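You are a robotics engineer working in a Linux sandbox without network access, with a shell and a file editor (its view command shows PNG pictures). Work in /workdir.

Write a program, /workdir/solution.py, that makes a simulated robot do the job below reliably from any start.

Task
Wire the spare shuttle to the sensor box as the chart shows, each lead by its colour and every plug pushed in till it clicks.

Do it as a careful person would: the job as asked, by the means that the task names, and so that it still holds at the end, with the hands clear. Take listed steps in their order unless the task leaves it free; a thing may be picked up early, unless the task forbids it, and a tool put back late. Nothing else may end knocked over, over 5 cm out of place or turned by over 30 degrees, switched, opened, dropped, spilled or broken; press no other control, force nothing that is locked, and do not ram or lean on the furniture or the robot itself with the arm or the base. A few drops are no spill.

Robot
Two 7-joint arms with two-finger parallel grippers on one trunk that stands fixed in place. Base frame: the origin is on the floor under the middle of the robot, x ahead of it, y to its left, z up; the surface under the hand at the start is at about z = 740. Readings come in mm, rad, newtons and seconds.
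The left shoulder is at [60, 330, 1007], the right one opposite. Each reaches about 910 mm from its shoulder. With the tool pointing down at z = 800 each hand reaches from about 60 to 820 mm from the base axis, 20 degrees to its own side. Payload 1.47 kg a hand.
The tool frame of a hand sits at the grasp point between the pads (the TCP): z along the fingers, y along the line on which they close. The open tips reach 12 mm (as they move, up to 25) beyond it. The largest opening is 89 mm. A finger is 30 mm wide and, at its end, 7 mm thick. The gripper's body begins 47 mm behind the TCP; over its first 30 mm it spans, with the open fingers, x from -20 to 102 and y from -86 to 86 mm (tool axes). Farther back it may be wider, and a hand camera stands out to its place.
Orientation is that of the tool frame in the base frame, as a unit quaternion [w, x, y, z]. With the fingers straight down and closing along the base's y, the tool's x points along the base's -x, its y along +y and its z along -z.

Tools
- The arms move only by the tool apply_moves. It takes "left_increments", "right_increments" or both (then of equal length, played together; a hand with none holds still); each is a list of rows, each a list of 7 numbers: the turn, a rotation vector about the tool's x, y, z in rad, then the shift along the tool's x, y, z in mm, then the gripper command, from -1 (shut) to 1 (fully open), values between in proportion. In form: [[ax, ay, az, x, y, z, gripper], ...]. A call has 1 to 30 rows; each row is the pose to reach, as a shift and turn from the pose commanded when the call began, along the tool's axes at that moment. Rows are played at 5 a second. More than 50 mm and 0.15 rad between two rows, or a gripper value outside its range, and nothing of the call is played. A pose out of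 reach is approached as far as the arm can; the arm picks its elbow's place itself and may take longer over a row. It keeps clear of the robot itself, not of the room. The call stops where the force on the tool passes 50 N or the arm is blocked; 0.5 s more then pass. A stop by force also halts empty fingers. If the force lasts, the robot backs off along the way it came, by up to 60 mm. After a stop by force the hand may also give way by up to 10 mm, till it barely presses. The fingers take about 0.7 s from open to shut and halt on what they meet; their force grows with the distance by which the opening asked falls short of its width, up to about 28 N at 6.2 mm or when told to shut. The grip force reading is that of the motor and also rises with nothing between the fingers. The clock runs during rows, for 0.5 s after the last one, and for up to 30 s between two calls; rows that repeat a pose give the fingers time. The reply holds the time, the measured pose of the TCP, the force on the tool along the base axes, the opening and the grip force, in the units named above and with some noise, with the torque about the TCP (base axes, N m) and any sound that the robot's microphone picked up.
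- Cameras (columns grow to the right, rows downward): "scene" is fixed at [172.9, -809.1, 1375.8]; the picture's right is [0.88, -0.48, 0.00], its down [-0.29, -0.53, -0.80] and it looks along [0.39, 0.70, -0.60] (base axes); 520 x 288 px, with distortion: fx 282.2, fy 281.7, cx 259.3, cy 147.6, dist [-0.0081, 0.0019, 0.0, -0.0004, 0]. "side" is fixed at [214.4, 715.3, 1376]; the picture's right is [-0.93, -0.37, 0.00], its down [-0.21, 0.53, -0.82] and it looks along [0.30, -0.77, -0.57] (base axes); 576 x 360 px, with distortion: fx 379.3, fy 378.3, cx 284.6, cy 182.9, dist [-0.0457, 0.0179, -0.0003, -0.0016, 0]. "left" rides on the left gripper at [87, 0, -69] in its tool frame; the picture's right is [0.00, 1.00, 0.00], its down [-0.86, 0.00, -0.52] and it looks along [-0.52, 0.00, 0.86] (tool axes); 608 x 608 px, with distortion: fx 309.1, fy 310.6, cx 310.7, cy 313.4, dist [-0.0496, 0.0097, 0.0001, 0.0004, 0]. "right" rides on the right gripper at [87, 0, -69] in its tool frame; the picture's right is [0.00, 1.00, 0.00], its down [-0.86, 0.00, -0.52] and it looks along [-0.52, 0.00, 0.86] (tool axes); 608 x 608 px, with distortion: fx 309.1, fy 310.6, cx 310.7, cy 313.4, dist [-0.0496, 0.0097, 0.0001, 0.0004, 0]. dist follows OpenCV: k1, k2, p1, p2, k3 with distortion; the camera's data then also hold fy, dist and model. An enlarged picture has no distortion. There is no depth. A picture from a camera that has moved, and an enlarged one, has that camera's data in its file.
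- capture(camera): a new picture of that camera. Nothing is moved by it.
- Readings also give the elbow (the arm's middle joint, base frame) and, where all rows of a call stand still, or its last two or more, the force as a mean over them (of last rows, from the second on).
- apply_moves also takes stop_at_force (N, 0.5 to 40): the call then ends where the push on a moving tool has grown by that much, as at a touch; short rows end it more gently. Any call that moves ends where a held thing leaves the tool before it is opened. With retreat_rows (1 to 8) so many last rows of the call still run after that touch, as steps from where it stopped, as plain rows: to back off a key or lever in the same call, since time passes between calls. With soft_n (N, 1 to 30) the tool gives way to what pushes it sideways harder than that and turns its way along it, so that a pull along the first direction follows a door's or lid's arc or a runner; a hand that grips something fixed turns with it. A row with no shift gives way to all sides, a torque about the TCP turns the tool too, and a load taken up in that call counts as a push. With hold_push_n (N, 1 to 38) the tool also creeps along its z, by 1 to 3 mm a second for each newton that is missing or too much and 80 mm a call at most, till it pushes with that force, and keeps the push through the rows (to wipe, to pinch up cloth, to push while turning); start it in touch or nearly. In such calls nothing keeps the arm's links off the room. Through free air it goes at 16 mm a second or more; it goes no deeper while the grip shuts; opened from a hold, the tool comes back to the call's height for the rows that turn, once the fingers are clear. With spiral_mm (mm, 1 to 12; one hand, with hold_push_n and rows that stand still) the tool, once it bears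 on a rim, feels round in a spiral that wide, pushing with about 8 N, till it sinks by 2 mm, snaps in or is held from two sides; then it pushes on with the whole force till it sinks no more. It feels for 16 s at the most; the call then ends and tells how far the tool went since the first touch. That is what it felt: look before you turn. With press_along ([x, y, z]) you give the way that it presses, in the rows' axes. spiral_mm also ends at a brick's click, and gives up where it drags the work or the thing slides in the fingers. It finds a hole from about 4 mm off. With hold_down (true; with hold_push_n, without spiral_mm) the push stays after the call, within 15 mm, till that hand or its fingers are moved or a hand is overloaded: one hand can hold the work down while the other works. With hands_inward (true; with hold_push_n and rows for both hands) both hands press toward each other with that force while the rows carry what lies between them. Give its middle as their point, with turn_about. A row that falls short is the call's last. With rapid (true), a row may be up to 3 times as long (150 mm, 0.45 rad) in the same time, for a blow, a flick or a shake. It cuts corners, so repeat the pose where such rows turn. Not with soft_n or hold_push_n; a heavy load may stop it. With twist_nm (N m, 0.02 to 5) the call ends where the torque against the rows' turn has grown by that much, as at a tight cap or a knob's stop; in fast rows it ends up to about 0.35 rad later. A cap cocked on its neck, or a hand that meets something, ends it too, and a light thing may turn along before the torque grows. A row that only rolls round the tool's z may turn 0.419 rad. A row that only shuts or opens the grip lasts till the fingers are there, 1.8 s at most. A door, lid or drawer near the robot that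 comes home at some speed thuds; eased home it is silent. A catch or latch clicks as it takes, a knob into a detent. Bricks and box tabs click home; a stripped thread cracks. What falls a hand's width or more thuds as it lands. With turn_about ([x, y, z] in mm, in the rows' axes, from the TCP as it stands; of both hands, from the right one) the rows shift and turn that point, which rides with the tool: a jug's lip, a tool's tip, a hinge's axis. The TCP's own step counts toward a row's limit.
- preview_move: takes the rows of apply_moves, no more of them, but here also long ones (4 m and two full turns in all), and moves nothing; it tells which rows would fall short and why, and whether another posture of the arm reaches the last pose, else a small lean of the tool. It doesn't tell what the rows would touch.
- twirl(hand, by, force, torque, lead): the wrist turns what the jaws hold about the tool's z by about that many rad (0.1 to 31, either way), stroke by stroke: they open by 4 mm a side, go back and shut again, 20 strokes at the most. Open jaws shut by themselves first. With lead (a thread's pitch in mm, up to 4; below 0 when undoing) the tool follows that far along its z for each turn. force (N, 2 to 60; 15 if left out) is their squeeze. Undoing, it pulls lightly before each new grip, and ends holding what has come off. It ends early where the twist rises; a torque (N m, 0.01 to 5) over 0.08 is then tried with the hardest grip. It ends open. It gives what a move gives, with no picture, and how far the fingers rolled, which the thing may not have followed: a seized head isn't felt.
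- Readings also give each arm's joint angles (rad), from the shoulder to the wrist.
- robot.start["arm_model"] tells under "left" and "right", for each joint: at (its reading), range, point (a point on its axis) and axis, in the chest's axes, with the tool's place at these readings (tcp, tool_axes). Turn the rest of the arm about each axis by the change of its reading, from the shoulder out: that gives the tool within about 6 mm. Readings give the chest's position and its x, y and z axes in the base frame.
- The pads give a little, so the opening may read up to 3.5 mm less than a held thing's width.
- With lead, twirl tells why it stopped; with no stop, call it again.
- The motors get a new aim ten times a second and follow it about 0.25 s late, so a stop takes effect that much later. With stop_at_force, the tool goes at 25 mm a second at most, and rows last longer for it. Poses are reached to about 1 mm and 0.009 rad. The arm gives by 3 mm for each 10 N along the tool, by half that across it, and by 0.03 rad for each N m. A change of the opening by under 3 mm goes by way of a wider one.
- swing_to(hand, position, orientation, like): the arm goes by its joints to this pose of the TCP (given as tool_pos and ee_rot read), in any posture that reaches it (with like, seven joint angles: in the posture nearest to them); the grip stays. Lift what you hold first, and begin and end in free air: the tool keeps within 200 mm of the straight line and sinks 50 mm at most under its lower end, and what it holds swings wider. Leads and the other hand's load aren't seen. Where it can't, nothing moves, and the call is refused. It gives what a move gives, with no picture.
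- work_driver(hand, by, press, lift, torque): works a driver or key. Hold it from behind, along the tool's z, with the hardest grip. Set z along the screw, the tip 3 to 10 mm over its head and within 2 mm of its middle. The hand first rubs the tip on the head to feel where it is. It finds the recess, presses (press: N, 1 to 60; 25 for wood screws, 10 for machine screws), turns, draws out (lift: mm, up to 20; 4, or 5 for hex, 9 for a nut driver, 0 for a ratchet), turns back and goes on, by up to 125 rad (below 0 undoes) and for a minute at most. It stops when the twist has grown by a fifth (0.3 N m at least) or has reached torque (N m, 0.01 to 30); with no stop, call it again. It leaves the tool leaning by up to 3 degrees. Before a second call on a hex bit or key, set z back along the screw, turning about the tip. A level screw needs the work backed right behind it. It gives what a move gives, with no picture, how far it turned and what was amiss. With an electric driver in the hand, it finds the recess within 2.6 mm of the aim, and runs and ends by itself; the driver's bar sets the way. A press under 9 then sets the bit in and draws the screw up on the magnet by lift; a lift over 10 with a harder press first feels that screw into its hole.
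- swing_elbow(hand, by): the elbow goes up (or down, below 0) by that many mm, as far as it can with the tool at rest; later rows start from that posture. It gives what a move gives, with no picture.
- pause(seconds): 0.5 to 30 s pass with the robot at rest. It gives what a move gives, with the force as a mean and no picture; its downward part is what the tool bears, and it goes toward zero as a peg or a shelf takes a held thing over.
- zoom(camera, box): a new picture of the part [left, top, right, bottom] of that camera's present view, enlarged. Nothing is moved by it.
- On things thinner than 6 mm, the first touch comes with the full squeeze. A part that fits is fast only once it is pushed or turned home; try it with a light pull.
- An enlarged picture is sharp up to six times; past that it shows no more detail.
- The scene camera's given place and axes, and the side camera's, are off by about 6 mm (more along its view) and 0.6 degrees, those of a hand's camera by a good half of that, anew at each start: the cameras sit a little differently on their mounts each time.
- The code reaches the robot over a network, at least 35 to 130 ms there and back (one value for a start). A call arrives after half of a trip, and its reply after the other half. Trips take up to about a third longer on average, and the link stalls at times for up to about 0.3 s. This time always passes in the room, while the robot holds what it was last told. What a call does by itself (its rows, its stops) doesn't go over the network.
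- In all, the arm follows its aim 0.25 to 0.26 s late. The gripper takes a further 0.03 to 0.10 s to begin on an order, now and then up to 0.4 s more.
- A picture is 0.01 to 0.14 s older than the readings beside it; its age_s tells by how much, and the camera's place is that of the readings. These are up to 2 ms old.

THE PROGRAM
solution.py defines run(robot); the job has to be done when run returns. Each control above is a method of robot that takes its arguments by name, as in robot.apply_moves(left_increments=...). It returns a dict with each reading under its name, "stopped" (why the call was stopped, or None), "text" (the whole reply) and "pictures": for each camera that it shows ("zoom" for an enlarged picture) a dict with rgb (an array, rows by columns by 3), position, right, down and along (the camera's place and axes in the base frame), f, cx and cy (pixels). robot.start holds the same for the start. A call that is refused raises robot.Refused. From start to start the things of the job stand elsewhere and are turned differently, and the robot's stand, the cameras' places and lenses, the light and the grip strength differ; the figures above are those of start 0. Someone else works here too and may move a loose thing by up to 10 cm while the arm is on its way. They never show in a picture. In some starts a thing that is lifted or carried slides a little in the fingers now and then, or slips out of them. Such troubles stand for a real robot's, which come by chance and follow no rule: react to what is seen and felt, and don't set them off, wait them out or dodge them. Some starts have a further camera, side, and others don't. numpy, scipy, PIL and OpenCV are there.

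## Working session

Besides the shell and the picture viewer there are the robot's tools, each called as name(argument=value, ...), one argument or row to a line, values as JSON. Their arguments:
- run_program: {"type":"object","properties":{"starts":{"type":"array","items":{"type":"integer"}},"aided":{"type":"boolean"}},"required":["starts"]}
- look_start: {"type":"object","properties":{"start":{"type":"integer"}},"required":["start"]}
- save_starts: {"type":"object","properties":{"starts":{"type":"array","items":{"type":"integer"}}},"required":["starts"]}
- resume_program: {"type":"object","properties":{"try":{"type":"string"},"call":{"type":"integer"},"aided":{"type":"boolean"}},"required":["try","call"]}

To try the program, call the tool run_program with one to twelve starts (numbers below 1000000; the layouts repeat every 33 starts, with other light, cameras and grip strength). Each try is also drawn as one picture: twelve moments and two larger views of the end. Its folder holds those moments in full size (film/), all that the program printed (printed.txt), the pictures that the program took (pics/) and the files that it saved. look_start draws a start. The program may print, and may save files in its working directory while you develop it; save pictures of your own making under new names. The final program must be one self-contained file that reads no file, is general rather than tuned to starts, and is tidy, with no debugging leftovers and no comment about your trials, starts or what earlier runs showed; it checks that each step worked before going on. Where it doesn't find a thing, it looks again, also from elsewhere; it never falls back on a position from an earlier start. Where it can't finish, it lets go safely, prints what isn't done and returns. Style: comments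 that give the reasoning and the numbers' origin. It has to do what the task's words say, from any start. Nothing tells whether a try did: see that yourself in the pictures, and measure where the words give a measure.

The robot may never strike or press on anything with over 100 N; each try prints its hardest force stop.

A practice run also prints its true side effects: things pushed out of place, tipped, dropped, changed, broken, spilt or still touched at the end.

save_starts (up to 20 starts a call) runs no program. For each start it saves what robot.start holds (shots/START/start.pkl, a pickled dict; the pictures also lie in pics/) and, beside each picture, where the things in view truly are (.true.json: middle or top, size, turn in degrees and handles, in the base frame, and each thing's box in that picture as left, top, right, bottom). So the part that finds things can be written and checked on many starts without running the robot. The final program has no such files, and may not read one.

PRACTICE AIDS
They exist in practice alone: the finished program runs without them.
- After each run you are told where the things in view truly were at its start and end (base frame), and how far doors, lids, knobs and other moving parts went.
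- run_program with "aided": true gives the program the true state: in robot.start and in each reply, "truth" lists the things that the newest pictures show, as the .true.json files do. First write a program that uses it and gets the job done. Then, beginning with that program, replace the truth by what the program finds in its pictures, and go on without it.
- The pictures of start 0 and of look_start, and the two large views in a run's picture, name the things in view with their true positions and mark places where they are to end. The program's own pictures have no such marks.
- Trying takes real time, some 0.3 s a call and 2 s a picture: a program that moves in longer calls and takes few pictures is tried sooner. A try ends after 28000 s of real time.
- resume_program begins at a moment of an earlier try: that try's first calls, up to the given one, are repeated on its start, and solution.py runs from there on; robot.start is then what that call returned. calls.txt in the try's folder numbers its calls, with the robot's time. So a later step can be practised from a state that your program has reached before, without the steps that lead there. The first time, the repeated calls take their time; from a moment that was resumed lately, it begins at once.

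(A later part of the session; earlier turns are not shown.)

run_program(
  starts=[3,4,9,13,18,25,30,31],
  aided=true,
)

```text
start 3: the program ran to its end; ended at 348 s after 250 calls; force stops 0; side effects: none; picture: runs/010_start3/film.png
truly, at the start (base frame, mm): yellow lead middle [448.0, -61.0, 743.0]; yellow plug middle [598.0, -21.0, 747.0], turned -98.0 degrees; yellow plug middle [569.0, -144.0, 748.0], turned -95.0 degrees; blue lead middle [370.0, 200.0, 743.0]; blue plug middle [468.0, 326.0, 747.0], turned -55.0 degrees; blue plug middle [511.0, 213.0, 747.0], turned -60.0 degrees; orange lead middle [467.0, -177.0, 744.0]; orange plug middle [614.0, -212.0, 747.0], turned -126.0 degrees; orange plug middle [537.0, -314.0, 747.0], turned -128.0 degrees; black lead middle [398.0, 76.0, 743.0]; black plug middle [519.0, 134.0, 747.0], turned -93.0 degrees; black plug middle [551.0, 45.0, 747.0], turned -82.0 degrees; green lead middle [407.0, -461.0, 743.0]; green plug middle [544.0, -395.0, 747.0], turned -89.0 degrees; green plug middle [546.0, -523.0, 747.0], turned -89.0 degrees
truly, at the end (base frame, mm): yellow lead middle [553.0, -113.0, 759.0]; yellow plug middle [669.0, 0.0, 780.0], turned -89.0 degrees; yellow plug middle [669.0, -274.0, 780.0], turned -91.0 degrees; blue lead middle [382.0, 225.0, 743.0]; blue plug middle [465.0, 331.0, 747.0], turned -60.0 degrees; blue plug middle [482.0, 316.0, 747.0], turned -30.0 degrees; orange lead middle [546.0, -217.0, 756.0]; orange plug middle [669.0, -80.0, 779.0], turned -90.0 degrees; orange plug middle [670.0, -355.0, 780.0], turned -90.0 degrees; black lead middle [566.0, -50.0, 764.0]; black plug middle [669.0, 120.0, 780.0], turned -89.0 degrees; black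 plug middle [669.0, -120.0, 780.0], turned -89.0 degrees; green lead middle [546.0, -295.0, 759.0]; green plug middle [669.0, -160.0, 780.0], turned -90.0 degrees; green plug middle [670.0, -435.0, 780.0], turned -90.0 degrees
t64(0.38)), ('right', 1, np.float64(0.56), np.float64(-0.06))]
  high     t=289.8 right p=[ 551.9 -394.7  884.6] F=[-0.1  0.1 -0.3] w=88.7 q=[-1.3  0.7  1.4  2.  -0.8  1.1 -2.8] sw=0.69  
  hover    t=292.4 right p=[ 536.1 -394.4  788.8] F=[0.3 0.4 0.4] w=29.7 q=[-1.2  0.8  1.2  2.1 -0.9  0.9 -2.7] sw=0.69  
  touch    t=294.9 right p=[ 538.4 -395.3  765. ] F=[ 0.3 -0.4 -1.4] w=29.7 q=[-1.2  0.8  1.1  2.1 -1.   0.9 -2.6] sw=0.69  stopped in row 9 (right hand): the force on the tool changed
  grip     t=297.3 right p=[ 538.8 -394.3  766.1] F=[-0.1  0.2  0.1] w=15.0 q=[-1.2  0.8  1.1  2.1 -1.   0.9 -2.6] sw=0.69  
  pre      t=301.7 right p=[ 640.  -160.7  798.2] F=[ 0.1  0.1 -0.2] w=15.0 q=[-0.5  1.   1.   1.6 -0.9  1.1 -2.4] sw=0.76  
  in hand [  5.   -0.3 -18.2] -90.0 90 18.800000000000068
   err [-0.1  0.  -0.6]
   err [0.5 0.  0.3]
  push     t=308.1 right p=[ 664.5 -159.7  799.2] F=[-1.8  0.4 -2. ] w=15.0 q=[-0.4  1.   1.   1.4 -0.9  1.2 -2.4] sw=0.78 snap stopped in row 18 (right hand): the force on the tool change
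   depth 11.234472063662679
  out      t=311.4 right p=[ 636.1 -160.2  930.3] F=[-0.1  0.6  0.2] w=25.6 q=[-0.5  0.8  1.1  1.5 -0.7  1.3 -2.5] sw=0.71  
green ['END SENSOR'] [([550.0, -515.0, 748.0], -61.0, 90)]
  opts [('left', 0, -1.0, -1.0), ('left', 1, -1.0, -1.0), ('right', 0, np.float64(0.64), np.float64(0.32)), ('right', 1, np.float64(-0.34), np.float64(0.41))]
  high     t=322.3 right p=[ 554.3 -521.9  884.9] F=[-0.1  0.  -0.1] w=88.1 q=[-1.4  0.7  1.2  1.9 -0.7  1.1 -2. ] sw=0.67  
  hover    t=324.9 right p=[ 544.4 -509.5  788.4] F=[0.  0.3 0.2] w=30.4 q=[-1.3  0.8  1.1  2.  -0.9  0.9 -1.9] sw=0.68  
  touch    t=327.7 right p=[ 547.1 -507.   765. ] F=[-0.5 -0.4  0.4] w=30.4 q=[-1.3  0.8  1.   2.  -0.9  0.9 -1.8] sw=0.68  stopped in row 10 (right hand): the force on the tool change
  grip     t=330.3 right p=[ 547.  -507.2  765.3] F=[-0.2 -0.1  0.9] w=14.7 q=[-1.3  0.8  1.   2.  -0.9  0.9 -1.8] sw=0.68  
  pre      t=334.2 right p=[ 641.3 -434.6  799.3] F=[ 0.  -0.  -0.3] w=14.7 q=[-1.   1.   1.1  1.6 -1.   1.2 -2.8] sw=0.88  
  in hand [  8.7   0.6 -18.3] -90.0 90 18.0
   err [-0.8  0.1  0.3]
  push     t=340.0 right p=[ 661.5 -434.6  798. ] F=[-1.2  0.   0.1] w=14.4 q=[-0.9  1.1  1.1  1.5 -1.   1.2 -2.8] sw=0.91 snap stopped in row 20 (right hand): the force on the tool change
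   depth 12.317894287611693
  out      t=343.3 right p=[ 629.9 -434.1  928. ] F=[-0.4  0.   0.8] w=25.6 q=[-1.1  0.8  1.3  1.6 -0.8  1.4 -2.8] sw=0.87

start 4: the program ran to its end; ended at 365 s after 271 calls; force stops 0; side effects: none; picture: runs/010_start4/film.png
truly, at the start (base frame, mm): yellow lead middle [431.0, 258.0, 743.0]; yellow plug middle [581.0, 283.0, 747.0], turned -105.0 degrees; yellow plug middle [547.0, 159.0, 747.0], turned -105.0 degrees; blue lead middle [339.0, 435.0, 743.0]; blue plug middle [487.0, 406.0, 747.0], turned -126.0 degrees; blue plug middle [413.0, 301.0, 748.0], turned -126.0 degrees; orange lead middle [379.0, 25.0, 743.0]; orange plug middle [529.0, 2.0, 747.0], turned -124.0 degrees; orange plug middle [459.0, -105.0, 747.0], turned -124.0 degrees; black lead middle [372.0, 264.0, 744.0]; black plug middle [510.0, 238.0, 747.0], turned -121.0 degrees; black plug middle [444.0, 129.0, 747.0], turned -121.0 degrees; green lead middle [341.0, -230.0, 742.0]; green plug middle [485.0, -184.0, 747.0], turned -97.0 degrees; green plug middle [470.0, -310.0, 747.0], turned -97.0 degrees
truly, at the end (base frame, mm): yellow lead middle [503.0, 87.0, 761.0]; yellow plug middle [619.0, 200.0, 780.0], turned -90.0 degrees; yellow plug middle [619.0, -75.0, 780.0], turned -91.0 degrees; blue lead middle [485.0, 299.0, 755.0]; blue plug middle [619.0, 420.0, 780.0], turned -90.0 degrees; blue plug middle [604.0, 158.0, 748.0], turned -106.0 degrees; orange lead middle [501.0, -13.0, 757.0]; orange plug middle [619.0, 120.0, 780.0], turned -89.0 degrees; orange plug middle [619.0, -155.0, 780.0], turned -90.0 degrees; black lead middle [500.0, 185.0, 755.0]; black plug middle [619.0, 320.0, 780.0], turned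 -90.0 degrees; black plug middle [619.0, 80.0, 780.0], turned -90.0 degrees; green lead middle [496.0, -94.0, 760.0]; green plug middle [619.0, 40.0, 780.0], turned -90.0 degrees; green plug middle [619.0, -235.0, 780.0], turned -90.0 degrees
float64(-0.01), np.float64(-0.43))]
  high     t=310.3 right p=[ 493.1 -185.1  885. ] F=[ 0.1 -0.  -0.1] w=88.9 q=[-1.1  0.7  1.6  2.2 -0.8  1.1 -2.1] sw=0.70  
  hover    t=312.7 right p=[ 478.6 -183.2  789.2] F=[-0.2  0.  -0.4] w=30.5 q=[-0.9  0.7  1.3  2.3 -0.9  0.9 -2. ] sw=0.68  
  touch    t=315.5 right p=[ 478.1 -181.3  765. ] F=[-0.4  0.4  0.2] w=30.5 q=[-0.8  0.8  1.2  2.3 -1.   0.8 -2. ] sw=0.68  stopped in row 11 (right hand): the force on the tool change
  grip     t=318.0 right p=[ 478.  -181.5  766.4] F=[0.1 0.  0.2] w=14.6 q=[-0.8  0.7  1.2  2.3 -1.   0.8 -2. ] sw=0.68  
  pre      t=322.0 right p=[589.7  40.8 799.2] F=[ 0.5  0.  -0.5] w=14.6 q=[-0.   1.1  1.   1.3 -0.9  1.2 -2.1] sw=0.83  
  in hand [  8.3   0.2 -18.2] -90.0 90 19.100000000000023
   err [ 0.  -0.1 -0.7]
   err [-0.2  0.1  0.1]
  push     t=328.2 right p=[611.9  40.2 798.8] F=[-0.3 -1.4 -0.2] w=14.6 q=[ 0.1  1.1  1.   1.2 -0.9  1.3 -2.1] sw=0.84 snap stopped in row 18 (right hand): the force on the tool change
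   depth 12.41409868245546
  out      t=331.4 right p=[582.6  42.  929.2] F=[-0.5 -0.4 -0.1] w=25.9 q=[ 0.   0.9  1.1  1.2 -0.8  1.4 -2.1] sw=0.79  
green ['END SENSOR'] [([468.0, -310.0, 748.0], -69.0, 90)]
  opts [('left', 0, -1.0, -1.0), ('left', 1, -1.0, -1.0), ('right', 0, np.float64(0.76), np.float64(0.55)), ('right', 1, np.float64(-0.78), np.float64(0.13))]
  high     t=340.6 right p=[ 470.8 -317.6  884.9] F=[ 0.1  0.1 -0. ] w=88.8 q=[-1.6  0.7  1.7  2.3 -0.8  1.1 -1.3] sw=0.71  
  hover    t=343.0 right p=[ 465.9 -304.5  788.2] F=[-0.4 -0.2  0.5] w=29.5 q=[-1.3  0.7  1.4  2.4 -0.9  0.8 -1.2] sw=0.65  
  touch    t=345.6 right p=[ 465.3 -303.1  765.2] F=[-0.3 -0.1 -0.1] w=29.5 q=[-1.2  0.7  1.3  2.4 -1.   0.8 -1.2] sw=0.64  stopped in row 10 (right hand): the force on the tool change
  grip     t=348.1 right p=[ 465.3 -302.9  766.2] F=[0.2 0.  0.2] w=14.9 q=[-1.2  0.7  1.3  2.4 -1.   0.8 -1.2] sw=0.64  
  pre      t=352.4 right p=[ 590.3 -234.6  799.3] F=[ 0.1  0.3 -0.2] w=14.9 q=[-0.8  1.   1.2  1.9 -1.1  1.1 -2.3] sw=0.92  
  in hand [  7.7   0.6 -18.3] -90.0 91 18.90000000000009
   err [ 0.2 -1.1  0.4]
   err [-0.2 -0.2  0.3]
  push     t=358.6 right p=[ 612.  -235.   798.3] F=[-0.5  0.5  0. ] w=14.9 q=[-0.8  1.   1.2  1.8 -1.   1.2 -2.4] sw=0.93 snap stopped in row 18 (right hand): the force on the tool change
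   depth 11.677188498769624
  out      t=361.8 right p=[ 581.8 -234.7  928.5] F=[0.4 0.2 0. ] w=26.1 q=[-0.9  0.8  1.5  1.8 -0.8  1.3 -2.4] sw=0.89

start 9: the program ran to its end; ended at 370 s after 276 calls; force stops 0; side effects: none; picture: runs/010_start9/film.png
truly, at the start (base frame, mm): yellow lead middle [347.0, -30.0, 744.0]; yellow plug middle [491.0, 44.0, 747.0], turned -83.0 degrees; yellow plug middle [476.0, -85.0, 747.0], turned -82.0 degrees; blue lead middle [281.0, 215.0, 742.0]; blue plug middle [413.0, 290.0, 747.0], turned -85.0 degrees; blue plug middle [423.0, 164.0, 747.0], turned -85.0 degrees; orange lead middle [288.0, -173.0, 743.0]; orange plug middle [380.0, -54.0, 748.0], turned -61.0 degrees; orange plug middle [447.0, -175.0, 747.0], turned -71.0 degrees; black lead middle [402.0, 67.0, 743.0]; black plug middle [550.0, 101.0, 747.0], turned -101.0 degrees; black plug middle [523.0, -24.0, 747.0], turned -100.0 degrees; green lead middle [353.0, -325.0, 743.0]; green plug middle [503.0, -357.0, 747.0], turned -128.0 degrees; green plug middle [424.0, -459.0, 747.0], turned -127.0 degrees
truly, at the end (base frame, mm): yellow lead middle [446.0, -87.0, 758.0]; yellow plug middle [569.0, 50.0, 780.0], turned -90.0 degrees; yellow plug middle [570.0, -225.0, 780.0], turned -90.0 degrees; blue lead middle [438.0, 127.0, 751.0]; blue plug middle [557.0, 282.0, 748.0], turned -58.0 degrees; blue plug middle [569.0, 10.0, 779.0], turned -90.0 degrees; orange lead middle [430.0, -207.0, 751.0]; orange plug middle [554.0, -94.0, 748.0], turned -81.0 degrees; orange plug middle [570.0, -305.0, 780.0], turned -90.0 degrees; black lead middle [441.0, 52.0, 757.0]; black plug middle [569.0, 170.0, 780.0], turned -90.0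 degrees; black plug middle [569.0, -70.0, 780.0], turned -90.0 degrees; green lead middle [446.0, -245.0, 760.0]; green plug middle [570.0, -110.0, 780.0], turned -90.0 degrees; green plug middle [570.0, -385.0, 780.0], turned -90.0 degrees
igh     t=315.3 right p=[ 509.2 -362.4  885.3] F=[ 0.2 -0.1  0. ] w=88.7 q=[-1.5  0.7  1.6  2.2 -0.8  1.1 -2. ] sw=0.69  
  hover    t=317.7 right p=[ 497.7 -352.8  788.9] F=[-0.2  0.2  0.3] w=29.5 q=[-1.3  0.7  1.3  2.3 -0.9  0.9 -1.9] sw=0.67  
  touch    t=320.2 right p=[ 495.9 -354.2  765. ] F=[ 0.8 -0.8  0.5] w=29.5 q=[-1.2  0.7  1.2  2.3 -1.   0.8 -1.8] sw=0.67  stopped in row 10 (right hand): the force on the tool change
  grip     t=322.5 right p=[ 495.2 -354.8  766.9] F=[-0.2 -0.  -0.2] w=14.6 q=[-1.3  0.7  1.2  2.3 -1.   0.8 -1.9] sw=0.67  
  pre      t=326.5 right p=[ 541.6 -109.1  798.5] F=[ 0.7  0.1 -0.6] w=15.3 q=[-0.6  0.9  1.2  1.9 -1.   1.1 -2.1] sw=0.82  
  in hand [  7.4   0.1 -19.5] -91.0 90 19.600000000000023
   err [-0.2 -0.5  1.2]
   err [ 1.   0.4 -0.5]
   err [-0.1  0.5 -0.4]
   err [-0.3  0.   0.9]
  push     t=334.5 right p=[ 562.7 -109.6  799.3] F=[-0.7  0.4 -1.6] w=14.8 q=[-0.5  0.9  1.2  1.8 -1.   1.1 -2.1] sw=0.82 snap stopped in row 18 (right hand): the force on the tool change
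   depth 11.361514956412066
  out      t=337.7 right p=[ 532.7 -108.1  928.8] F=[0.4 0.1 0.4] w=25.4 q=[-0.7  0.7  1.4  1.8 -0.8  1.3 -2.2] sw=0.78  
green ['END SENSOR'] [([429.0, -468.0, 748.0], -67.0, 90)]
  opts [('left', 0, -1.0, -1.0), ('left', 1, -1.0, -1.0), ('right', 0, np.float64(0.7), np.float64(0.4)), ('right', 1, np.float64(-0.32), np.float64(0.46))]
  high     t=346.8 right p=[ 432.1 -475.9  885.1] F=[ 0.1 -0.  -0.1] w=88.4 q=[-2.1  0.6  1.8  2.4 -0.7  1.1 -1.8] sw=0.68  
  hover    t=349.2 right p=[ 426.3 -461.9  789.9] F=[-0.1 -0.1 -0.4] w=29.7 q=[-1.8  0.6  1.4  2.5 -0.9  0.8 -1.7] sw=0.60  
  touch    t=352.0 right p=[ 427.8 -462.3  764.9] F=[ 0.1 -1.   0.8] w=29.7 q=[-1.7  0.6  1.3  2.5 -1.   0.7 -1.6] sw=0.59  stopped in row 11 (right hand): the force on the tool change
  grip     t=354.3 right p=[ 426.7 -462.6  766.5] F=[ 0.   0.2 -0.1] w=14.7 q=[-1.7  0.6  1.3  2.5 -1.   0.7 -1.6] sw=0.59  
  pre      t=358.3 right p=[ 542.9 -382.   797.9] F=[ 0.3  0.2 -0.4] w=14.7 q=[-1.3  0.9  1.3  2.1 -1.   1.  -2.6] sw=0.84  
  in hand [  6.1   0.  -18.9] -90.0 90 19.200000000000045
   err [ 0.7 -0.5 -0. ]
  push     t=363.8 right p=[ 563.9 -385.   799.2] F=[-1.9  0.8 -2.5] w=14.7 q=[-1.2  0.9  1.3  2.  -1.   1.1 -2.6] sw=0.86 snap stopped in row 19 (right hand): the force on the tool change
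   depth 11.292405811919934
  out      t=367.0 right p=[ 536.9 -385.3  930.1] F=[-0.1 -0.4 -0.1] w=25.8 q=[-1.4  0.8  1.6  2.  -0.8  1.3 -2.7] sw=0.84

start 13: the program ran to its end; ended at 372 s after 270 calls; force stops 0; side effects: none; picture: runs/010_start13/film.png
truly, at the start (base frame, mm): yellow lead middle [345.0, 57.0, 743.0]; yellow plug middle [470.0, 142.0, 747.0], turned -86.0 degrees; yellow plug middle [492.0, 16.0, 747.0], turned -78.0 degrees; blue lead middle [269.0, 438.0, 742.0]; blue plug middle [418.0, 469.0, 747.0], turned -103.0 degrees; blue plug middle [390.0, 346.0, 747.0], turned -103.0 degrees; orange lead middle [355.0, -98.0, 746.0]; orange plug middle [423.0, 43.0, 748.0], turned -44.0 degrees; orange plug middle [495.0, -58.0, 748.0], turned -52.0 degrees; black lead middle [286.0, 178.0, 743.0]; black plug middle [429.0, 227.0, 747.0], turned -94.0 degrees; black plug middle [416.0, 100.0, 747.0], turned -93.0 degrees; green lead middle [383.0, -174.0, 743.0]; green plug middle [526.0, -123.0, 747.0], turned -95.0 degrees; green plug middle [515.0, -251.0, 747.0], turned -95.0 degrees
truly, at the end (base frame, mm): yellow lead middle [456.0, 63.0, 752.0]; yellow plug middle [569.0, 150.0, 780.0], turned -90.0 degrees; yellow plug middle [589.0, -56.0, 747.0], turned -139.0 degrees; blue lead middle [444.0, 239.0, 758.0]; blue plug middle [569.0, 370.0, 779.0], turned -90.0 degrees; blue plug middle [569.0, 110.0, 780.0], turned -90.0 degrees; orange lead middle [446.0, -69.0, 759.0]; orange plug middle [569.0, 70.0, 780.0], turned -90.0 degrees; orange plug middle [569.0, -205.0, 780.0], turned -90.0 degrees; black lead middle [441.0, 148.0, 758.0]; black plug middle [569.0, 270.0, 780.0], turned -90.0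 degrees; black plug middle [569.0, 30.0, 779.0], turned -91.0 degrees; green lead middle [444.0, -146.0, 751.0]; green plug middle [555.0, 28.0, 748.0], turned -58.0 degrees; green plug middle [570.0, -285.0, 780.0], turned -90.0 degrees; wiring chart middle [780.0, 151.0, 899.0], turned -90.0 degrees
at64(0.18), np.float64(0.26))]
  high     t=320.5 right p=[ 523.  -251.7  885.1] F=[-0.1 -0.1 -0.2] w=88.9 q=[-1.2  0.7  1.5  2.1 -0.8  1.1 -2.3] sw=0.69  
  hover    t=323.1 right p=[ 508.9 -250.8  788.5] F=[-0.4 -0.5 -0.4] w=29.5 q=[-1.   0.7  1.2  2.2 -0.9  0.9 -2.2] sw=0.68  
  touch    t=325.8 right p=[ 507.7 -249.6  765. ] F=[-0.4 -0.6  0.3] w=29.5 q=[-1.   0.8  1.2  2.2 -1.   0.9 -2.2] sw=0.68  stopped in row 10 (right hand): the force on the tool change
  grip     t=328.2 right p=[ 507.9 -249.5  765.9] F=[ 0.1  0.2 -0.1] w=14.9 q=[-1.   0.8  1.2  2.2 -1.   0.9 -2.2] sw=0.68  
  pre      t=330.7 right p=[ 540.8 -284.8  799.6] F=[ 0.3 -0.1 -0.6] w=14.9 q=[-1.   0.8  1.2  2.1 -0.9  0.9 -2.4] sw=0.71  
  in hand [  7.2  -0.2 -18.6] -90.0 90 18.600000000000023
   err [-0.3 -0.3  0.2]
  push     t=336.3 right p=[ 562.5 -284.6  798.7] F=[-1.3 -0.3 -0.7] w=14.9 q=[-1.   0.8  1.2  2.  -0.9  1.  -2.4] sw=0.72 snap stopped in row 19 (right hand): the force on the tool change
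   depth 11.117727721398978
  out      t=339.6 right p=[ 533.2 -284.2  930. ] F=[-0.8  0.7 -0.1] w=25.8 q=[-1.3  0.6  1.6  2.  -0.7  1.2 -2.5] sw=0.68  
green ['5'] [([528.0, -124.0, 748.0], 0.0, 90)]
  opts [('left', 0, np.float64(0.32), np.float64(0.44)), ('left', 1, np.float64(-0.58), np.float64(-0.35)), ('right', 0, np.float64(0.67), np.float64(0.47)), ('right', 1, np.float64(-0.03), np.float64(-0.31))]
  high     t=347.7 right p=[ 535.6 -123.9  885.1] F=[ 0.  -0.2 -0.1] w=88.5 q=[-0.7  0.7  1.3  1.9 -0.7  1.1 -2.2] sw=0.68  
  hover    t=350.2 right p=[ 520.8 -122.7  789. ] F=[-0.8  0.3  0.1] w=30.4 q=[-0.6  0.8  1.1  2.  -0.9  0.9 -2.1] sw=0.68  
  touch    t=353.1 right p=[ 522.2 -123.6  765. ] F=[-0.9 -0.1  0.5] w=30.4 q=[-0.6  0.8  1.1  2.  -0.9  0.9 -2.1] sw=0.68  stopped in row 11 (right hand): the force on the tool change
  grip     t=355.5 right p=[ 522.2 -123.5  766. ] F=[0.1 0.1 0.2] w=14.6 q=[-0.6  0.8  1.1  2.  -0.9  0.9 -2.1] sw=0.68  
  pre      t=358.6 right p=[540.2  -9.1 799.3] F=[ 0.1  0.1 -0.7] w=14.6 q=[-0.2  0.9  1.   1.7 -0.9  1.1 -2. ] sw=0.74 pop, thud 
  in hand [  1.8   0.1 -28.3] -96.0 58 18.700000000000045
   err [-0.7 -0.2  0.4]
  push     t=364.4 right p=[569.2  -8.8 809.3] F=[-1.6  0.1 -0.7] w=14.6 q=[-0.2  0.9  1.   1.6 -0.8  1.1 -2.1] sw=0.75  stopped in row 20 (right hand): the force on the tool change
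   depth 13.060341431331267
  out      t=367.7 right p=[540.3  -9.7 938.7] F=[-0.2  0.1  0.2] w=25.6 q=[-0.3  0.7  1.2  1.6 -0.7  1.3 -2.1] sw=0.69

start 18: the program ran to its end; ended at 328 s after 246 calls; force stops 0; side effects: none; picture: runs/010_start18/film.png
truly, at the start (base frame, mm): yellow lead middle [481.0, -9.0, 743.0]; yellow plug middle [552.0, 126.0, 747.0], turned -53.0 degrees; yellow plug middle [630.0, 24.0, 747.0], turned -53.0 degrees; blue lead middle [367.0, 439.0, 741.0]; blue plug middle [515.0, 463.0, 747.0], turned -105.0 degrees; blue plug middle [483.0, 339.0, 747.0], turned -104.0 degrees; orange lead middle [363.0, 66.0, 741.0]; orange plug middle [514.0, 68.0, 748.0], turned -114.0 degrees; orange plug middle [464.0, -50.0, 748.0], turned -113.0 degrees; black lead middle [446.0, 313.0, 744.0]; black plug middle [599.0, 292.0, 747.0], turned -123.0 degrees; black plug middle [527.0, 186.0, 747.0], turned -125.0 degrees; green lead middle [492.0, -174.0, 743.0]; green plug middle [634.0, -119.0, 747.0], turned -94.0 degrees; green plug middle [626.0, -247.0, 747.0], turned -94.0 degrees
truly, at the end (base frame, mm): yellow lead middle [492.0, -21.0, 743.0]; yellow plug middle [554.0, 121.0, 748.0], turned -48.0 degrees; yellow plug middle [638.0, 19.0, 748.0], turned -52.0 degrees; blue lead middle [544.0, 242.0, 759.0]; blue plug middle [669.0, 370.0, 780.0], turned -90.0 degrees; blue plug middle [669.0, 110.0, 780.0], turned -90.0 degrees; orange lead middle [546.0, -65.0, 759.0]; orange plug middle [669.0, 70.0, 780.0], turned -89.0 degrees; orange plug middle [669.0, -205.0, 780.0], turned -90.0 degrees; black lead middle [545.0, 142.0, 756.0]; black plug middle [669.0, 270.0, 780.0], turned -90.0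 degrees; black plug middle [669.0, 31.0, 780.0], turned -92.0 degrees; green lead middle [546.0, -149.0, 758.0]; green plug middle [669.0, -10.0, 780.0], turned -90.0 degrees; green plug middle [670.0, -285.0, 780.0], turned -90.0 degrees; wiring chart middle [894.0, 131.0, 899.0], turned -84.0 degrees
p.float64(0.09), np.float64(0.17))]
  high     t=277.4 right p=[ 634.4 -247.2  885.1] F=[ 0.1 -0.1  0.1] w=88.8 q=[-0.7  0.8  1.1  1.6 -0.8  1.2 -2.5] sw=0.72  
  hover    t=279.8 right p=[ 619.3 -247.   788.9] F=[0.8 0.1 0.2] w=29.8 q=[-0.7  0.9  1.   1.8 -0.9  1.  -2.4] sw=0.71  
  touch    t=282.5 right p=[ 619.3 -245.9  765. ] F=[-0.3  0.5  1.7] w=29.5 q=[-0.7  0.9  1.   1.8 -0.9  1.  -2.4] sw=0.71  stopped in row 10 (right hand): the force on the tool change
  grip     t=284.8 right p=[ 619.  -246.   765.9] F=[ 0.   0.1 -0. ] w=14.9 q=[-0.7  0.9  1.   1.8 -0.9  1.  -2.4] sw=0.71  
  pre      t=287.3 right p=[ 641.  -284.3  798.8] F=[ 0.   0.  -0.1] w=14.9 q=[-0.7  0.9  1.   1.7 -0.8  1.1 -2.6] sw=0.71  
  in hand [  7.    0.3 -18.8] -90.0 90 18.600000000000023
   err [-0.3 -0.5 -0.2]
  push     t=292.7 right p=[ 663.1 -284.7  798.5] F=[-1.1 -1.1 -0.6] w=14.9 q=[-0.6  0.9  1.   1.6 -0.8  1.1 -2.6] sw=0.73 snap stopped in row 19 (right hand): the force on the tool change
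   depth 12.288754575564212
  out      t=295.9 right p=[ 632.8 -284.   927.9] F=[ 0.1  0.  -0.2] w=25.6 q=[-0.8  0.7  1.1  1.6 -0.7  1.3 -2.7] sw=0.65  
green ['5'] [([635.0, -120.0, 748.0], 3.0, 90)]
  opts [('left', 0, np.float64(-0.77), np.float64(0.15)), ('left', 1, np.float64(-0.71), np.float64(-0.4)), ('right', 0, np.float64(0.44), np.float64(0.19)), ('right', 1, np.float64(-0.04), np.float64(-0.35))]
  high     t=304.9 right p=[ 642.9 -119.8  885.2] F=[-0.   0.  -0.3] w=88.5 q=[-0.3  0.8  1.   1.4 -0.7  1.2 -2.5] sw=0.68  
  hover    t=307.4 right p=[ 627.7 -120.5  789.7] F=[-0.2  0.7  0.1] w=30.6 q=[-0.3  0.9  0.9  1.6 -0.8  1.  -2.4] sw=0.66  
  touch    t=310.1 right p=[ 628.7 -120.2  764.9] F=[ 0.7 -0.4  0.4] w=30.6 q=[-0.3  0.9  0.9  1.6 -0.8  1.  -2.4] sw=0.66  stopped in row 11 (right hand): the force on the tool change
  grip     t=312.7 right p=[ 628.8 -120.3  766. ] F=[-0.1  0.   0. ] w=14.7 q=[-0.3  0.9  0.9  1.6 -0.8  1.  -2.4] sw=0.66  
  pre      t=315.7 right p=[639.3  -9.3 799.5] F=[-0.1  0.4 -0.1] w=14.7 q=[ 0.   1.   0.8  1.2 -0.8  1.2 -2.3] sw=0.69  
  in hand [  6.7   0.3 -18.5] -90.0 90 18.700000000000045
   err [ 0.5 -0.  -0.2]
  push     t=321.0 right p=[663.1  -9.5 798.2] F=[-1.   0.2 -0.8] w=14.7 q=[ 0.1  1.1  0.8  1.1 -0.7  1.2 -2.4] sw=0.70 snap stopped in row 19 (right hand): the force on the tool change
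   depth 12.010924965157528
  out      t=324.2 right p=[633.3  -9.5 928.6] F=[ 0.2 -0.4 -0.8] w=26.0 q=[ 0.   0.9  0.9  1.1 -0.6  1.4 -2.3] sw=0.66

start 25: the program ran to its end; ended at 350 s after 257 calls; force stops 0; side effects: none; picture: runs/010_start25/film.png
truly, at the start (base frame, mm): yellow lead middle [439.0, 41.0, 743.0]; yellow plug middle [579.0, 97.0, 747.0], turned -93.0 degrees; yellow plug middle [573.0, -33.0, 747.0], turned -89.0 degrees; blue lead middle [352.0, 303.0, 739.0]; blue plug middle [501.0, 331.0, 747.0], turned -104.0 degrees; blue plug middle [470.0, 208.0, 747.0], turned -104.0 degrees; orange lead middle [445.0, -104.0, 744.0]; orange plug middle [529.0, 21.0, 748.0], turned -63.0 degrees; orange plug middle [610.0, -118.0, 747.0], turned -74.0 degrees; black lead middle [375.0, 38.0, 742.0]; black plug middle [464.0, 143.0, 747.0], turned -69.0 degrees; black plug middle [533.0, 55.0, 747.0], turned -65.0 degrees; green lead middle [394.0, -263.0, 743.0]; green plug middle [546.0, -261.0, 747.0], turned -114.0 degrees; green plug middle [493.0, -378.0, 747.0], turned -114.0 degrees
truly, at the end (base frame, mm): yellow lead middle [496.0, 61.0, 750.0]; yellow plug middle [669.0, 100.0, 780.0], turned -90.0 degrees; yellow plug middle [580.0, -50.0, 748.0], turned -103.0 degrees; blue lead middle [475.0, 303.0, 750.0]; blue plug middle [669.0, 320.0, 780.0], turned -90.0 degrees; blue plug middle [493.0, 149.0, 748.0], turned -133.0 degrees; orange lead middle [575.0, -127.0, 763.0]; orange plug middle [669.0, 20.0, 780.0], turned -89.0 degrees; orange plug middle [670.0, -255.0, 780.0], turned -90.0 degrees; black lead middle [544.0, 104.0, 762.0]; black plug middle [669.0, 220.0, 780.0], turned -88.0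 degrees; black plug middle [669.0, -20.0, 780.0], turned -91.0 degrees; green lead middle [546.0, -196.0, 758.0]; green plug middle [669.0, -60.0, 780.0], turned -90.0 degrees; green plug middle [670.0, -335.0, 780.0], turned -90.0 degrees; wiring chart middle [892.0, 118.0, 899.0], turned -89.0 degrees
71), np.float64(0.27)), ('right', 1, np.float64(-0.16), np.float64(-0.25))]
  high     t=297.1 right p=[ 553.  -264.5  884.9] F=[-0.1 -0.1 -0.1] w=89.0 q=[-1.1  0.7  1.4  2.  -0.7  1.1 -2.1] sw=0.68  
  hover    t=299.6 right p=[ 539.6 -257.9  789.7] F=[0.  0.2 0. ] w=30.1 q=[-0.9  0.8  1.2  2.1 -0.9  0.9 -2. ] sw=0.67  
  touch    t=302.3 right p=[ 540.6 -257.4  765. ] F=[-0.2 -0.3  0.9] w=29.5 q=[-0.9  0.8  1.1  2.1 -1.   0.9 -1.9] sw=0.68  stopped in row 11 (right hand): the force on the tool change
  grip     t=304.7 right p=[ 540.1 -257.9  766.4] F=[ 0.2 -0.1  0.1] w=14.6 q=[-0.9  0.8  1.1  2.1 -1.   0.9 -1.9] sw=0.68  
  pre      t=308.5 right p=[641.3 -59.6 799. ] F=[ 0.1 -0.  -0.2] w=14.6 q=[-0.2  1.1  1.   1.4 -0.9  1.2 -2.2] sw=0.85  
  in hand [  6.7  -0.4 -19. ] -90.0 90 19.100000000000023
   err [-0.2  0.3 -0.1]
  push     t=313.8 right p=[663.3 -59.4 798.4] F=[-0.4 -0.2 -0.2] w=14.6 q=[-0.1  1.1  1.   1.2 -0.9  1.3 -2.3] sw=0.86 snap stopped in row 18 (right hand): the force on the tool change
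   depth 11.447118231030117
  out      t=317.0 right p=[634.2 -59.3 929.4] F=[ 0.7 -0.5  0.2] w=25.2 q=[-0.2  0.9  1.1  1.3 -0.8  1.4 -2.3] sw=0.80  
green ['END SENSOR'] [([497.0, -389.0, 748.0], -67.0, 90)]
  opts [('left', 0, -1.0, -1.0), ('left', 1, -1.0, -1.0), ('right', 0, np.float64(0.79), np.float64(0.37)), ('right', 1, np.float64(-0.59), np.float64(0.25))]
  high     t=327.0 right p=[ 500.2 -396.2  885.1] F=[-0.1  0.1 -0.1] w=88.8 q=[-1.6  0.7  1.6  2.2 -0.8  1.1 -1.6] sw=0.69  
  hover    t=329.4 right p=[ 493.6 -382.9  788.5] F=[ 0.4  0.2 -0.2] w=29.4 q=[-1.4  0.7  1.3  2.3 -0.9  0.9 -1.4] sw=0.66  
  touch    t=332.0 right p=[ 495.2 -381.9  765.1] F=[-0.2  0.1  1.2] w=29.4 q=[-1.3  0.7  1.2  2.3 -1.   0.8 -1.4] sw=0.66  stopped in row 10 (right hand): the force on the tool change
  grip     t=334.4 right p=[ 494.8 -381.6  766. ] F=[-0.1  0.1  0.1] w=14.9 q=[-1.3  0.7  1.2  2.3 -1.   0.8 -1.4] sw=0.66  
  pre      t=338.5 right p=[ 641.  -334.4  799.6] F=[-0.1  0.1 -0.4] w=14.9 q=[-0.9  1.1  1.2  1.7 -1.1  1.2 -2.5] sw=0.95  
  in hand [  7.    0.4 -18.6] -90.0 90 18.700000000000045
   err [-0.2 -0.4 -0.2]
  push     t=343.8 right p=[ 662.9 -334.5  798.6] F=[-1.1 -0.4  0.1] w=14.5 q=[-0.8  1.1  1.2  1.6 -1.1  1.2 -2.6] sw=0.95 snap stopped in row 18 (right hand): the force on the tool change
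   depth 11.621996196466398
  out      t=347.0 right p=[ 633.5 -334.6  929.8] F=[ 0.  -0.2 -0.5] w=25.6 q=[-1.   0.9  1.4  1.6 -0.9  1.4 -2.6] sw=0.92

start 30: the program ran to its end; ended at 378 s after 261 calls; force stops 0; side effects: none; picture: runs/010_start30/film.png
truly, at the start (base frame, mm): yellow lead middle [381.0, -78.0, 744.0]; yellow plug middle [519.0, -26.0, 747.0], turned -100.0 degrees; yellow plug middle [516.0, -156.0, 747.0], turned -94.0 degrees; blue lead middle [299.0, 341.0, 743.0]; blue plug middle [448.0, 313.0, 747.0], turned -126.0 degrees; blue plug middle [374.0, 209.0, 747.0], turned -126.0 degrees; orange lead middle [303.0, -75.0, 745.0]; orange plug middle [452.0, -109.0, 748.0], turned -123.0 degrees; orange plug middle [373.0, -207.0, 747.0], turned -129.0 degrees; black lead middle [395.0, -21.0, 743.0]; black plug middle [526.0, 56.0, 747.0], turned -85.0 degrees; black plug middle [539.0, -71.0, 747.0], turned -84.0 degrees; green lead middle [340.0, -325.0, 743.0]; green plug middle [480.0, -267.0, 747.0], turned -92.0 degrees; green plug middle [475.0, -395.0, 747.0], turned -92.0 degrees
truly, at the end (base frame, mm): yellow lead middle [447.0, -140.0, 757.0]; yellow plug middle [569.0, 0.0, 780.0], turned -90.0 degrees; yellow plug middle [569.0, -275.0, 779.0], turned -90.0 degrees; blue lead middle [443.0, 89.0, 761.0]; blue plug middle [569.0, 220.0, 780.0], turned -90.0 degrees; blue plug middle [569.0, -40.0, 780.0], turned -90.0 degrees; orange lead middle [446.0, -214.0, 760.0]; orange plug middle [569.0, -79.0, 780.0], turned -92.0 degrees; orange plug middle [570.0, -355.0, 780.0], turned -90.0 degrees; black lead middle [424.0, 28.0, 750.0]; black plug middle [569.0, 120.0, 780.0], turned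 -90.0 degrees; black plug middle [544.0, -83.0, 748.0], turned -98.0 degrees; green lead middle [446.0, -299.0, 757.0]; green plug middle [570.0, -160.0, 780.0], turned -90.0 degrees; green plug middle [570.0, -435.0, 780.0], turned -90.0 degrees; wiring chart middle [785.0, -29.0, 899.0], turned -83.0 degrees
64(0.29)), ('right', 1, np.float64(0.61), np.float64(0.55))]
  high     t=324.6 right p=[ 482.3 -395.8  884.9] F=[0.1 0.2 0.2] w=88.9 q=[-1.7  0.7  1.7  2.3 -0.8  1.1 -2.7] sw=0.73  
  hover    t=327.1 right p=[ 467.3 -394.8  788.6] F=[ 0.1 -0.4 -0.3] w=29.6 q=[-1.5  0.7  1.4  2.4 -1.   0.9 -2.6] sw=0.70  
  touch    t=329.8 right p=[ 468.2 -394.7  764.7] F=[-0.8  0.3  1.3] w=29.6 q=[-1.5  0.7  1.3  2.4 -1.   0.8 -2.5] sw=0.70  stopped in row 10 (right hand): the force on the tool change
  grip     t=332.5 right p=[ 467.9 -394.6  765.9] F=[ 0.1 -0.1  0. ] w=14.8 q=[-1.5  0.7  1.3  2.4 -1.   0.8 -2.5] sw=0.70  
  pre      t=335.4 right p=[ 540.8 -434.7  797.6] F=[ 0.2  0.1 -0.5] w=14.8 q=[-1.3  0.8  1.2  2.1 -0.9  1.  -2.7] sw=0.75  
  in hand [  6.2  -0.3 -18.6] -90.0 90 18.600000000000023
   err [ 0.5 -0.2  0.1]
  push     t=340.7 right p=[ 562.9 -434.8  798.2] F=[-0.4  0.3 -1. ] w=14.8 q=[-1.2  0.8  1.2  2.  -0.9  1.  -2.7] sw=0.77 snap stopped in row 18 (right hand): the force on the tool change
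   depth 10.727377790097876
  out      t=344.1 right p=[ 533.8 -434.   928.5] F=[ 0.9 -0.2 -0.4] w=25.7 q=[-1.5  0.7  1.5  2.  -0.7  1.2 -2.8] sw=0.72  
green ['5'] [([499.0, -255.0, 748.0], 18.0, 90)]
  opts [('left', 0, -1.0, np.float64(0.1)), ('left', 1, -1.0, np.float64(-0.68)), ('right', 0, np.float64(0.47), np.float64(0.62)), ('right', 1, np.float64(0.61), np.float64(0.0))]
  high     t=353.9 right p=[ 506.2 -252.7  884.6] F=[-0.1 -0.1  0.3] w=88.5 q=[-1.2  0.7  1.6  2.2 -0.8  1.1 -2.7] sw=0.70  
  hover    t=356.4 right p=[ 492.1 -258.   788.8] F=[0.1 0.4 2.2] w=30.3 q=[-1.1  0.7  1.3  2.3 -1.   0.9 -2.6] sw=0.69  
  touch    t=358.9 right p=[ 494.  -257.9  770.8] F=[1.5 0.  2.5] w=30.3 q=[-1.1  0.7  1.2  2.3 -1.   0.8 -2.6] sw=0.69  stopped in row 9 (right hand): the force on the tool changed
  grip     t=361.3 right p=[ 493.6 -258.   772.9] F=[ 0.2 -0.3  3.8] w=14.5 q=[-1.1  0.7  1.2  2.3 -1.   0.9 -2.6] sw=0.69  
  pre      t=364.2 right p=[ 539.7 -158.8  804.9] F=[ 0.6  0.1 -0.7] w=14.5 q=[-0.7  0.7  1.1  2.  -0.8  1.  -2.2] sw=0.66  
  in hand [ 10.3  -0.2 -24.9] -91.0 93 25.600000000000023
   err [-0.9 -0.4  0.1]
  push     t=369.9 right p=[ 559.5 -159.7  805.1] F=[-1.5 -0.3 -0.4] w=14.5 q=[-0.6  0.8  1.1  1.9 -0.8  1.  -2.3] sw=0.69 snap stopped in row 20 (right hand): the force on the tool change
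   depth 11.967739406026453
  out      t=374.0 right p=[ 530.5 -159.7  934. ] F=[-0.5  0.   0.4] w=26.0 q=[-0.9  0.6  1.4  1.9 -0.6  1.2 -2.4] sw=0.59

start 31: the program ran to its end; ended at 312 s after 242 calls; force stops 0; side effects: none; picture: runs/010_start31/film.png
truly, at the start (base frame, mm): yellow lead middle [439.0, 24.0, 745.0]; yellow plug middle [595.0, 81.0, 747.0], turned -112.0 degrees; yellow plug middle [547.0, -38.0, 747.0], turned -112.0 degrees; blue lead middle [412.0, 238.0, 745.0]; blue plug middle [530.0, 330.0, 747.0], turned -74.0 degrees; blue plug middle [564.0, 206.0, 747.0], turned -84.0 degrees; orange lead middle [328.0, -108.0, 742.0]; orange plug middle [415.0, 19.0, 748.0], turned -59.0 degrees; orange plug middle [478.0, -93.0, 747.0], turned -60.0 degrees; black lead middle [428.0, 135.0, 743.0]; black plug middle [578.0, 149.0, 747.0], turned -110.0 degrees; black plug middle [539.0, 29.0, 747.0], turned -108.0 degrees; green lead middle [338.0, -290.0, 743.0]; green plug middle [413.0, -158.0, 747.0], turned -55.0 degrees; green plug middle [487.0, -263.0, 747.0], turned -55.0 degrees
truly, at the end (base frame, mm): yellow lead middle [502.0, -60.0, 761.0]; yellow plug middle [619.0, 100.0, 780.0], turned -90.0 degrees; yellow plug middle [619.0, -175.0, 780.0], turned -90.0 degrees; blue lead middle [421.0, 285.0, 743.0]; blue plug middle [535.0, 344.0, 747.0], turned -87.0 degrees; blue plug middle [555.0, 327.0, 747.0], turned -54.0 degrees; orange lead middle [497.0, -120.0, 758.0]; orange plug middle [619.0, 20.0, 780.0], turned -90.0 degrees; orange plug middle [620.0, -255.0, 780.0], turned -90.0 degrees; black lead middle [491.0, 100.0, 756.0]; black plug middle [619.0, 220.0, 779.0], turned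 -90.0 degrees; black plug middle [619.0, -20.0, 779.0], turned -90.0 degrees; green lead middle [428.0, -295.0, 750.0]; green plug middle [452.0, -128.0, 748.0], turned -43.0 degrees; green plug middle [620.0, -335.0, 780.0], turned -90.0 degrees
   0.8  1.1  2.1 -0.9  0.9 -1.9] sw=0.68  stopped in row 6 (left hand): the force on the tool changed 
  grip     t=255.3 left p=[548.2 322.7 781.8] F=[-0.1  0.4  0.1] w=0.0 q=[-1.1  0.8  1.1  2.1 -0.9  0.9 -1.9] sw=0.68  
BAD GRIP
blue ['VALVE OUT'] [([535.0, 344.0, 747.0], 3.0, 90), ([555.0, 327.0, 747.0], 36.0, 90)]
count
green ['5', 'END SENSOR'] [([447.0, -132.0, 748.0], 33.0, 90), ([488.0, -263.0, 748.0], 36.0, 90)]
  opts [('left', 0, -1.0, -1.0), ('left', 1, -1.0, -1.0), ('right', 0, np.float64(0.28), np.float64(0.44)), ('right', 1, np.float64(0.39), np.float64(0.31))]
  high     t=268.3 right p=[ 494.6 -258.2  884.8] F=[-0.1  0.   0.2] w=88.9 q=[-1.3  1.   1.7  2.2 -1.   1.4 -2.9] sw=1.08  
  hover    t=270.7 right p=[ 481.5 -267.8  788. ] F=[-0.1  0.4  0.4] w=29.6 q=[-1.2  1.1  1.5  2.3 -1.2  1.2 -2.8] sw=1.07  
  touch    t=273.1 right p=[ 483.6 -265.5  765.1] F=[0.3 0.  1. ] w=29.6 q=[-1.2  1.1  1.4  2.3 -1.3  1.1 -2.8] sw=1.06  stopped in row 9 (right hand): the force on the tool changed
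  grip     t=275.4 right p=[ 483.9 -266.3  766. ] F=[-0.1 -0.   0.1] w=14.7 q=[-1.2  1.1  1.4  2.3 -1.3  1.1 -2.8] sw=1.06  
  pre      t=278.6 right p=[ 591.1 -333.1  799.5] F=[ 0.1  0.1 -0.6] w=14.7 q=[-1.1  1.1  1.3  1.9 -1.1  1.2 -2.5] sw=1.01  
  in hand [  4.9   0.1 -18.5] -90.0 90 18.700000000000045
   err [-0.7 -0.3 -0.4]
  push     t=283.8 right p=[ 614.7 -335.   798.2] F=[-2.5  1.5  0.7] w=14.7 q=[-1.   1.1  1.3  1.8 -1.1  1.2 -2.5] sw=1.02 snap stopped in row 18 (right hand): the force on the tool change
   depth 11.219248899350305
  out      t=286.9 right p=[ 582.3 -334.1  928.2] F=[-0.4  0.7 -0.1] w=25.9 q=[-1.2  0.9  1.6  1.8 -0.9  1.4 -2.5] sw=0.98  
green ['5'] [([447.0, -132.0, 748.0], 33.0, 90)]
  opts [('left', 0, np.float64(0.45), np.float64(0.21)), ('left', 1, -1.0, np.float64(-0.47)), ('right', 0, np.float64(0.52), np.float64(0.41)), ('right', 1, np.float64(0.57), np.float64(-0.22))]
  high     t=295.2 right p=[ 453.6 -127.8  884.4] F=[-0.1 -0.2  0.1] w=88.4 q=[-1.   0.7  1.6  2.2 -0.8  1.1 -2.7] sw=0.71  
  hover    t=297.5 right p=[ 440.7 -135.5  788.8] F=[0.1 1.4 0.2] w=30.3 q=[-0.8  0.7  1.3  2.3 -1.   0.9 -2.6] sw=0.68  
  touch    t=299.4 right p=[ 441.1 -136.3  779.8] F=[ 0.7 -0.7  2.2] w=30.3 q=[-0.8  0.7  1.3  2.3 -1.   0.9 -2.6] sw=0.68  stopped in row 6 (right hand): the force on the tool changed
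  grip     t=306.2 right p=[ 439.9 -136.3  781.8] F=[-0.6 -0.2  2.7] w=7.2 q=[-0.8  0.7  1.3  2.3 -1.   0.9 -2.6] sw=0.68  
BAD GRIP
```

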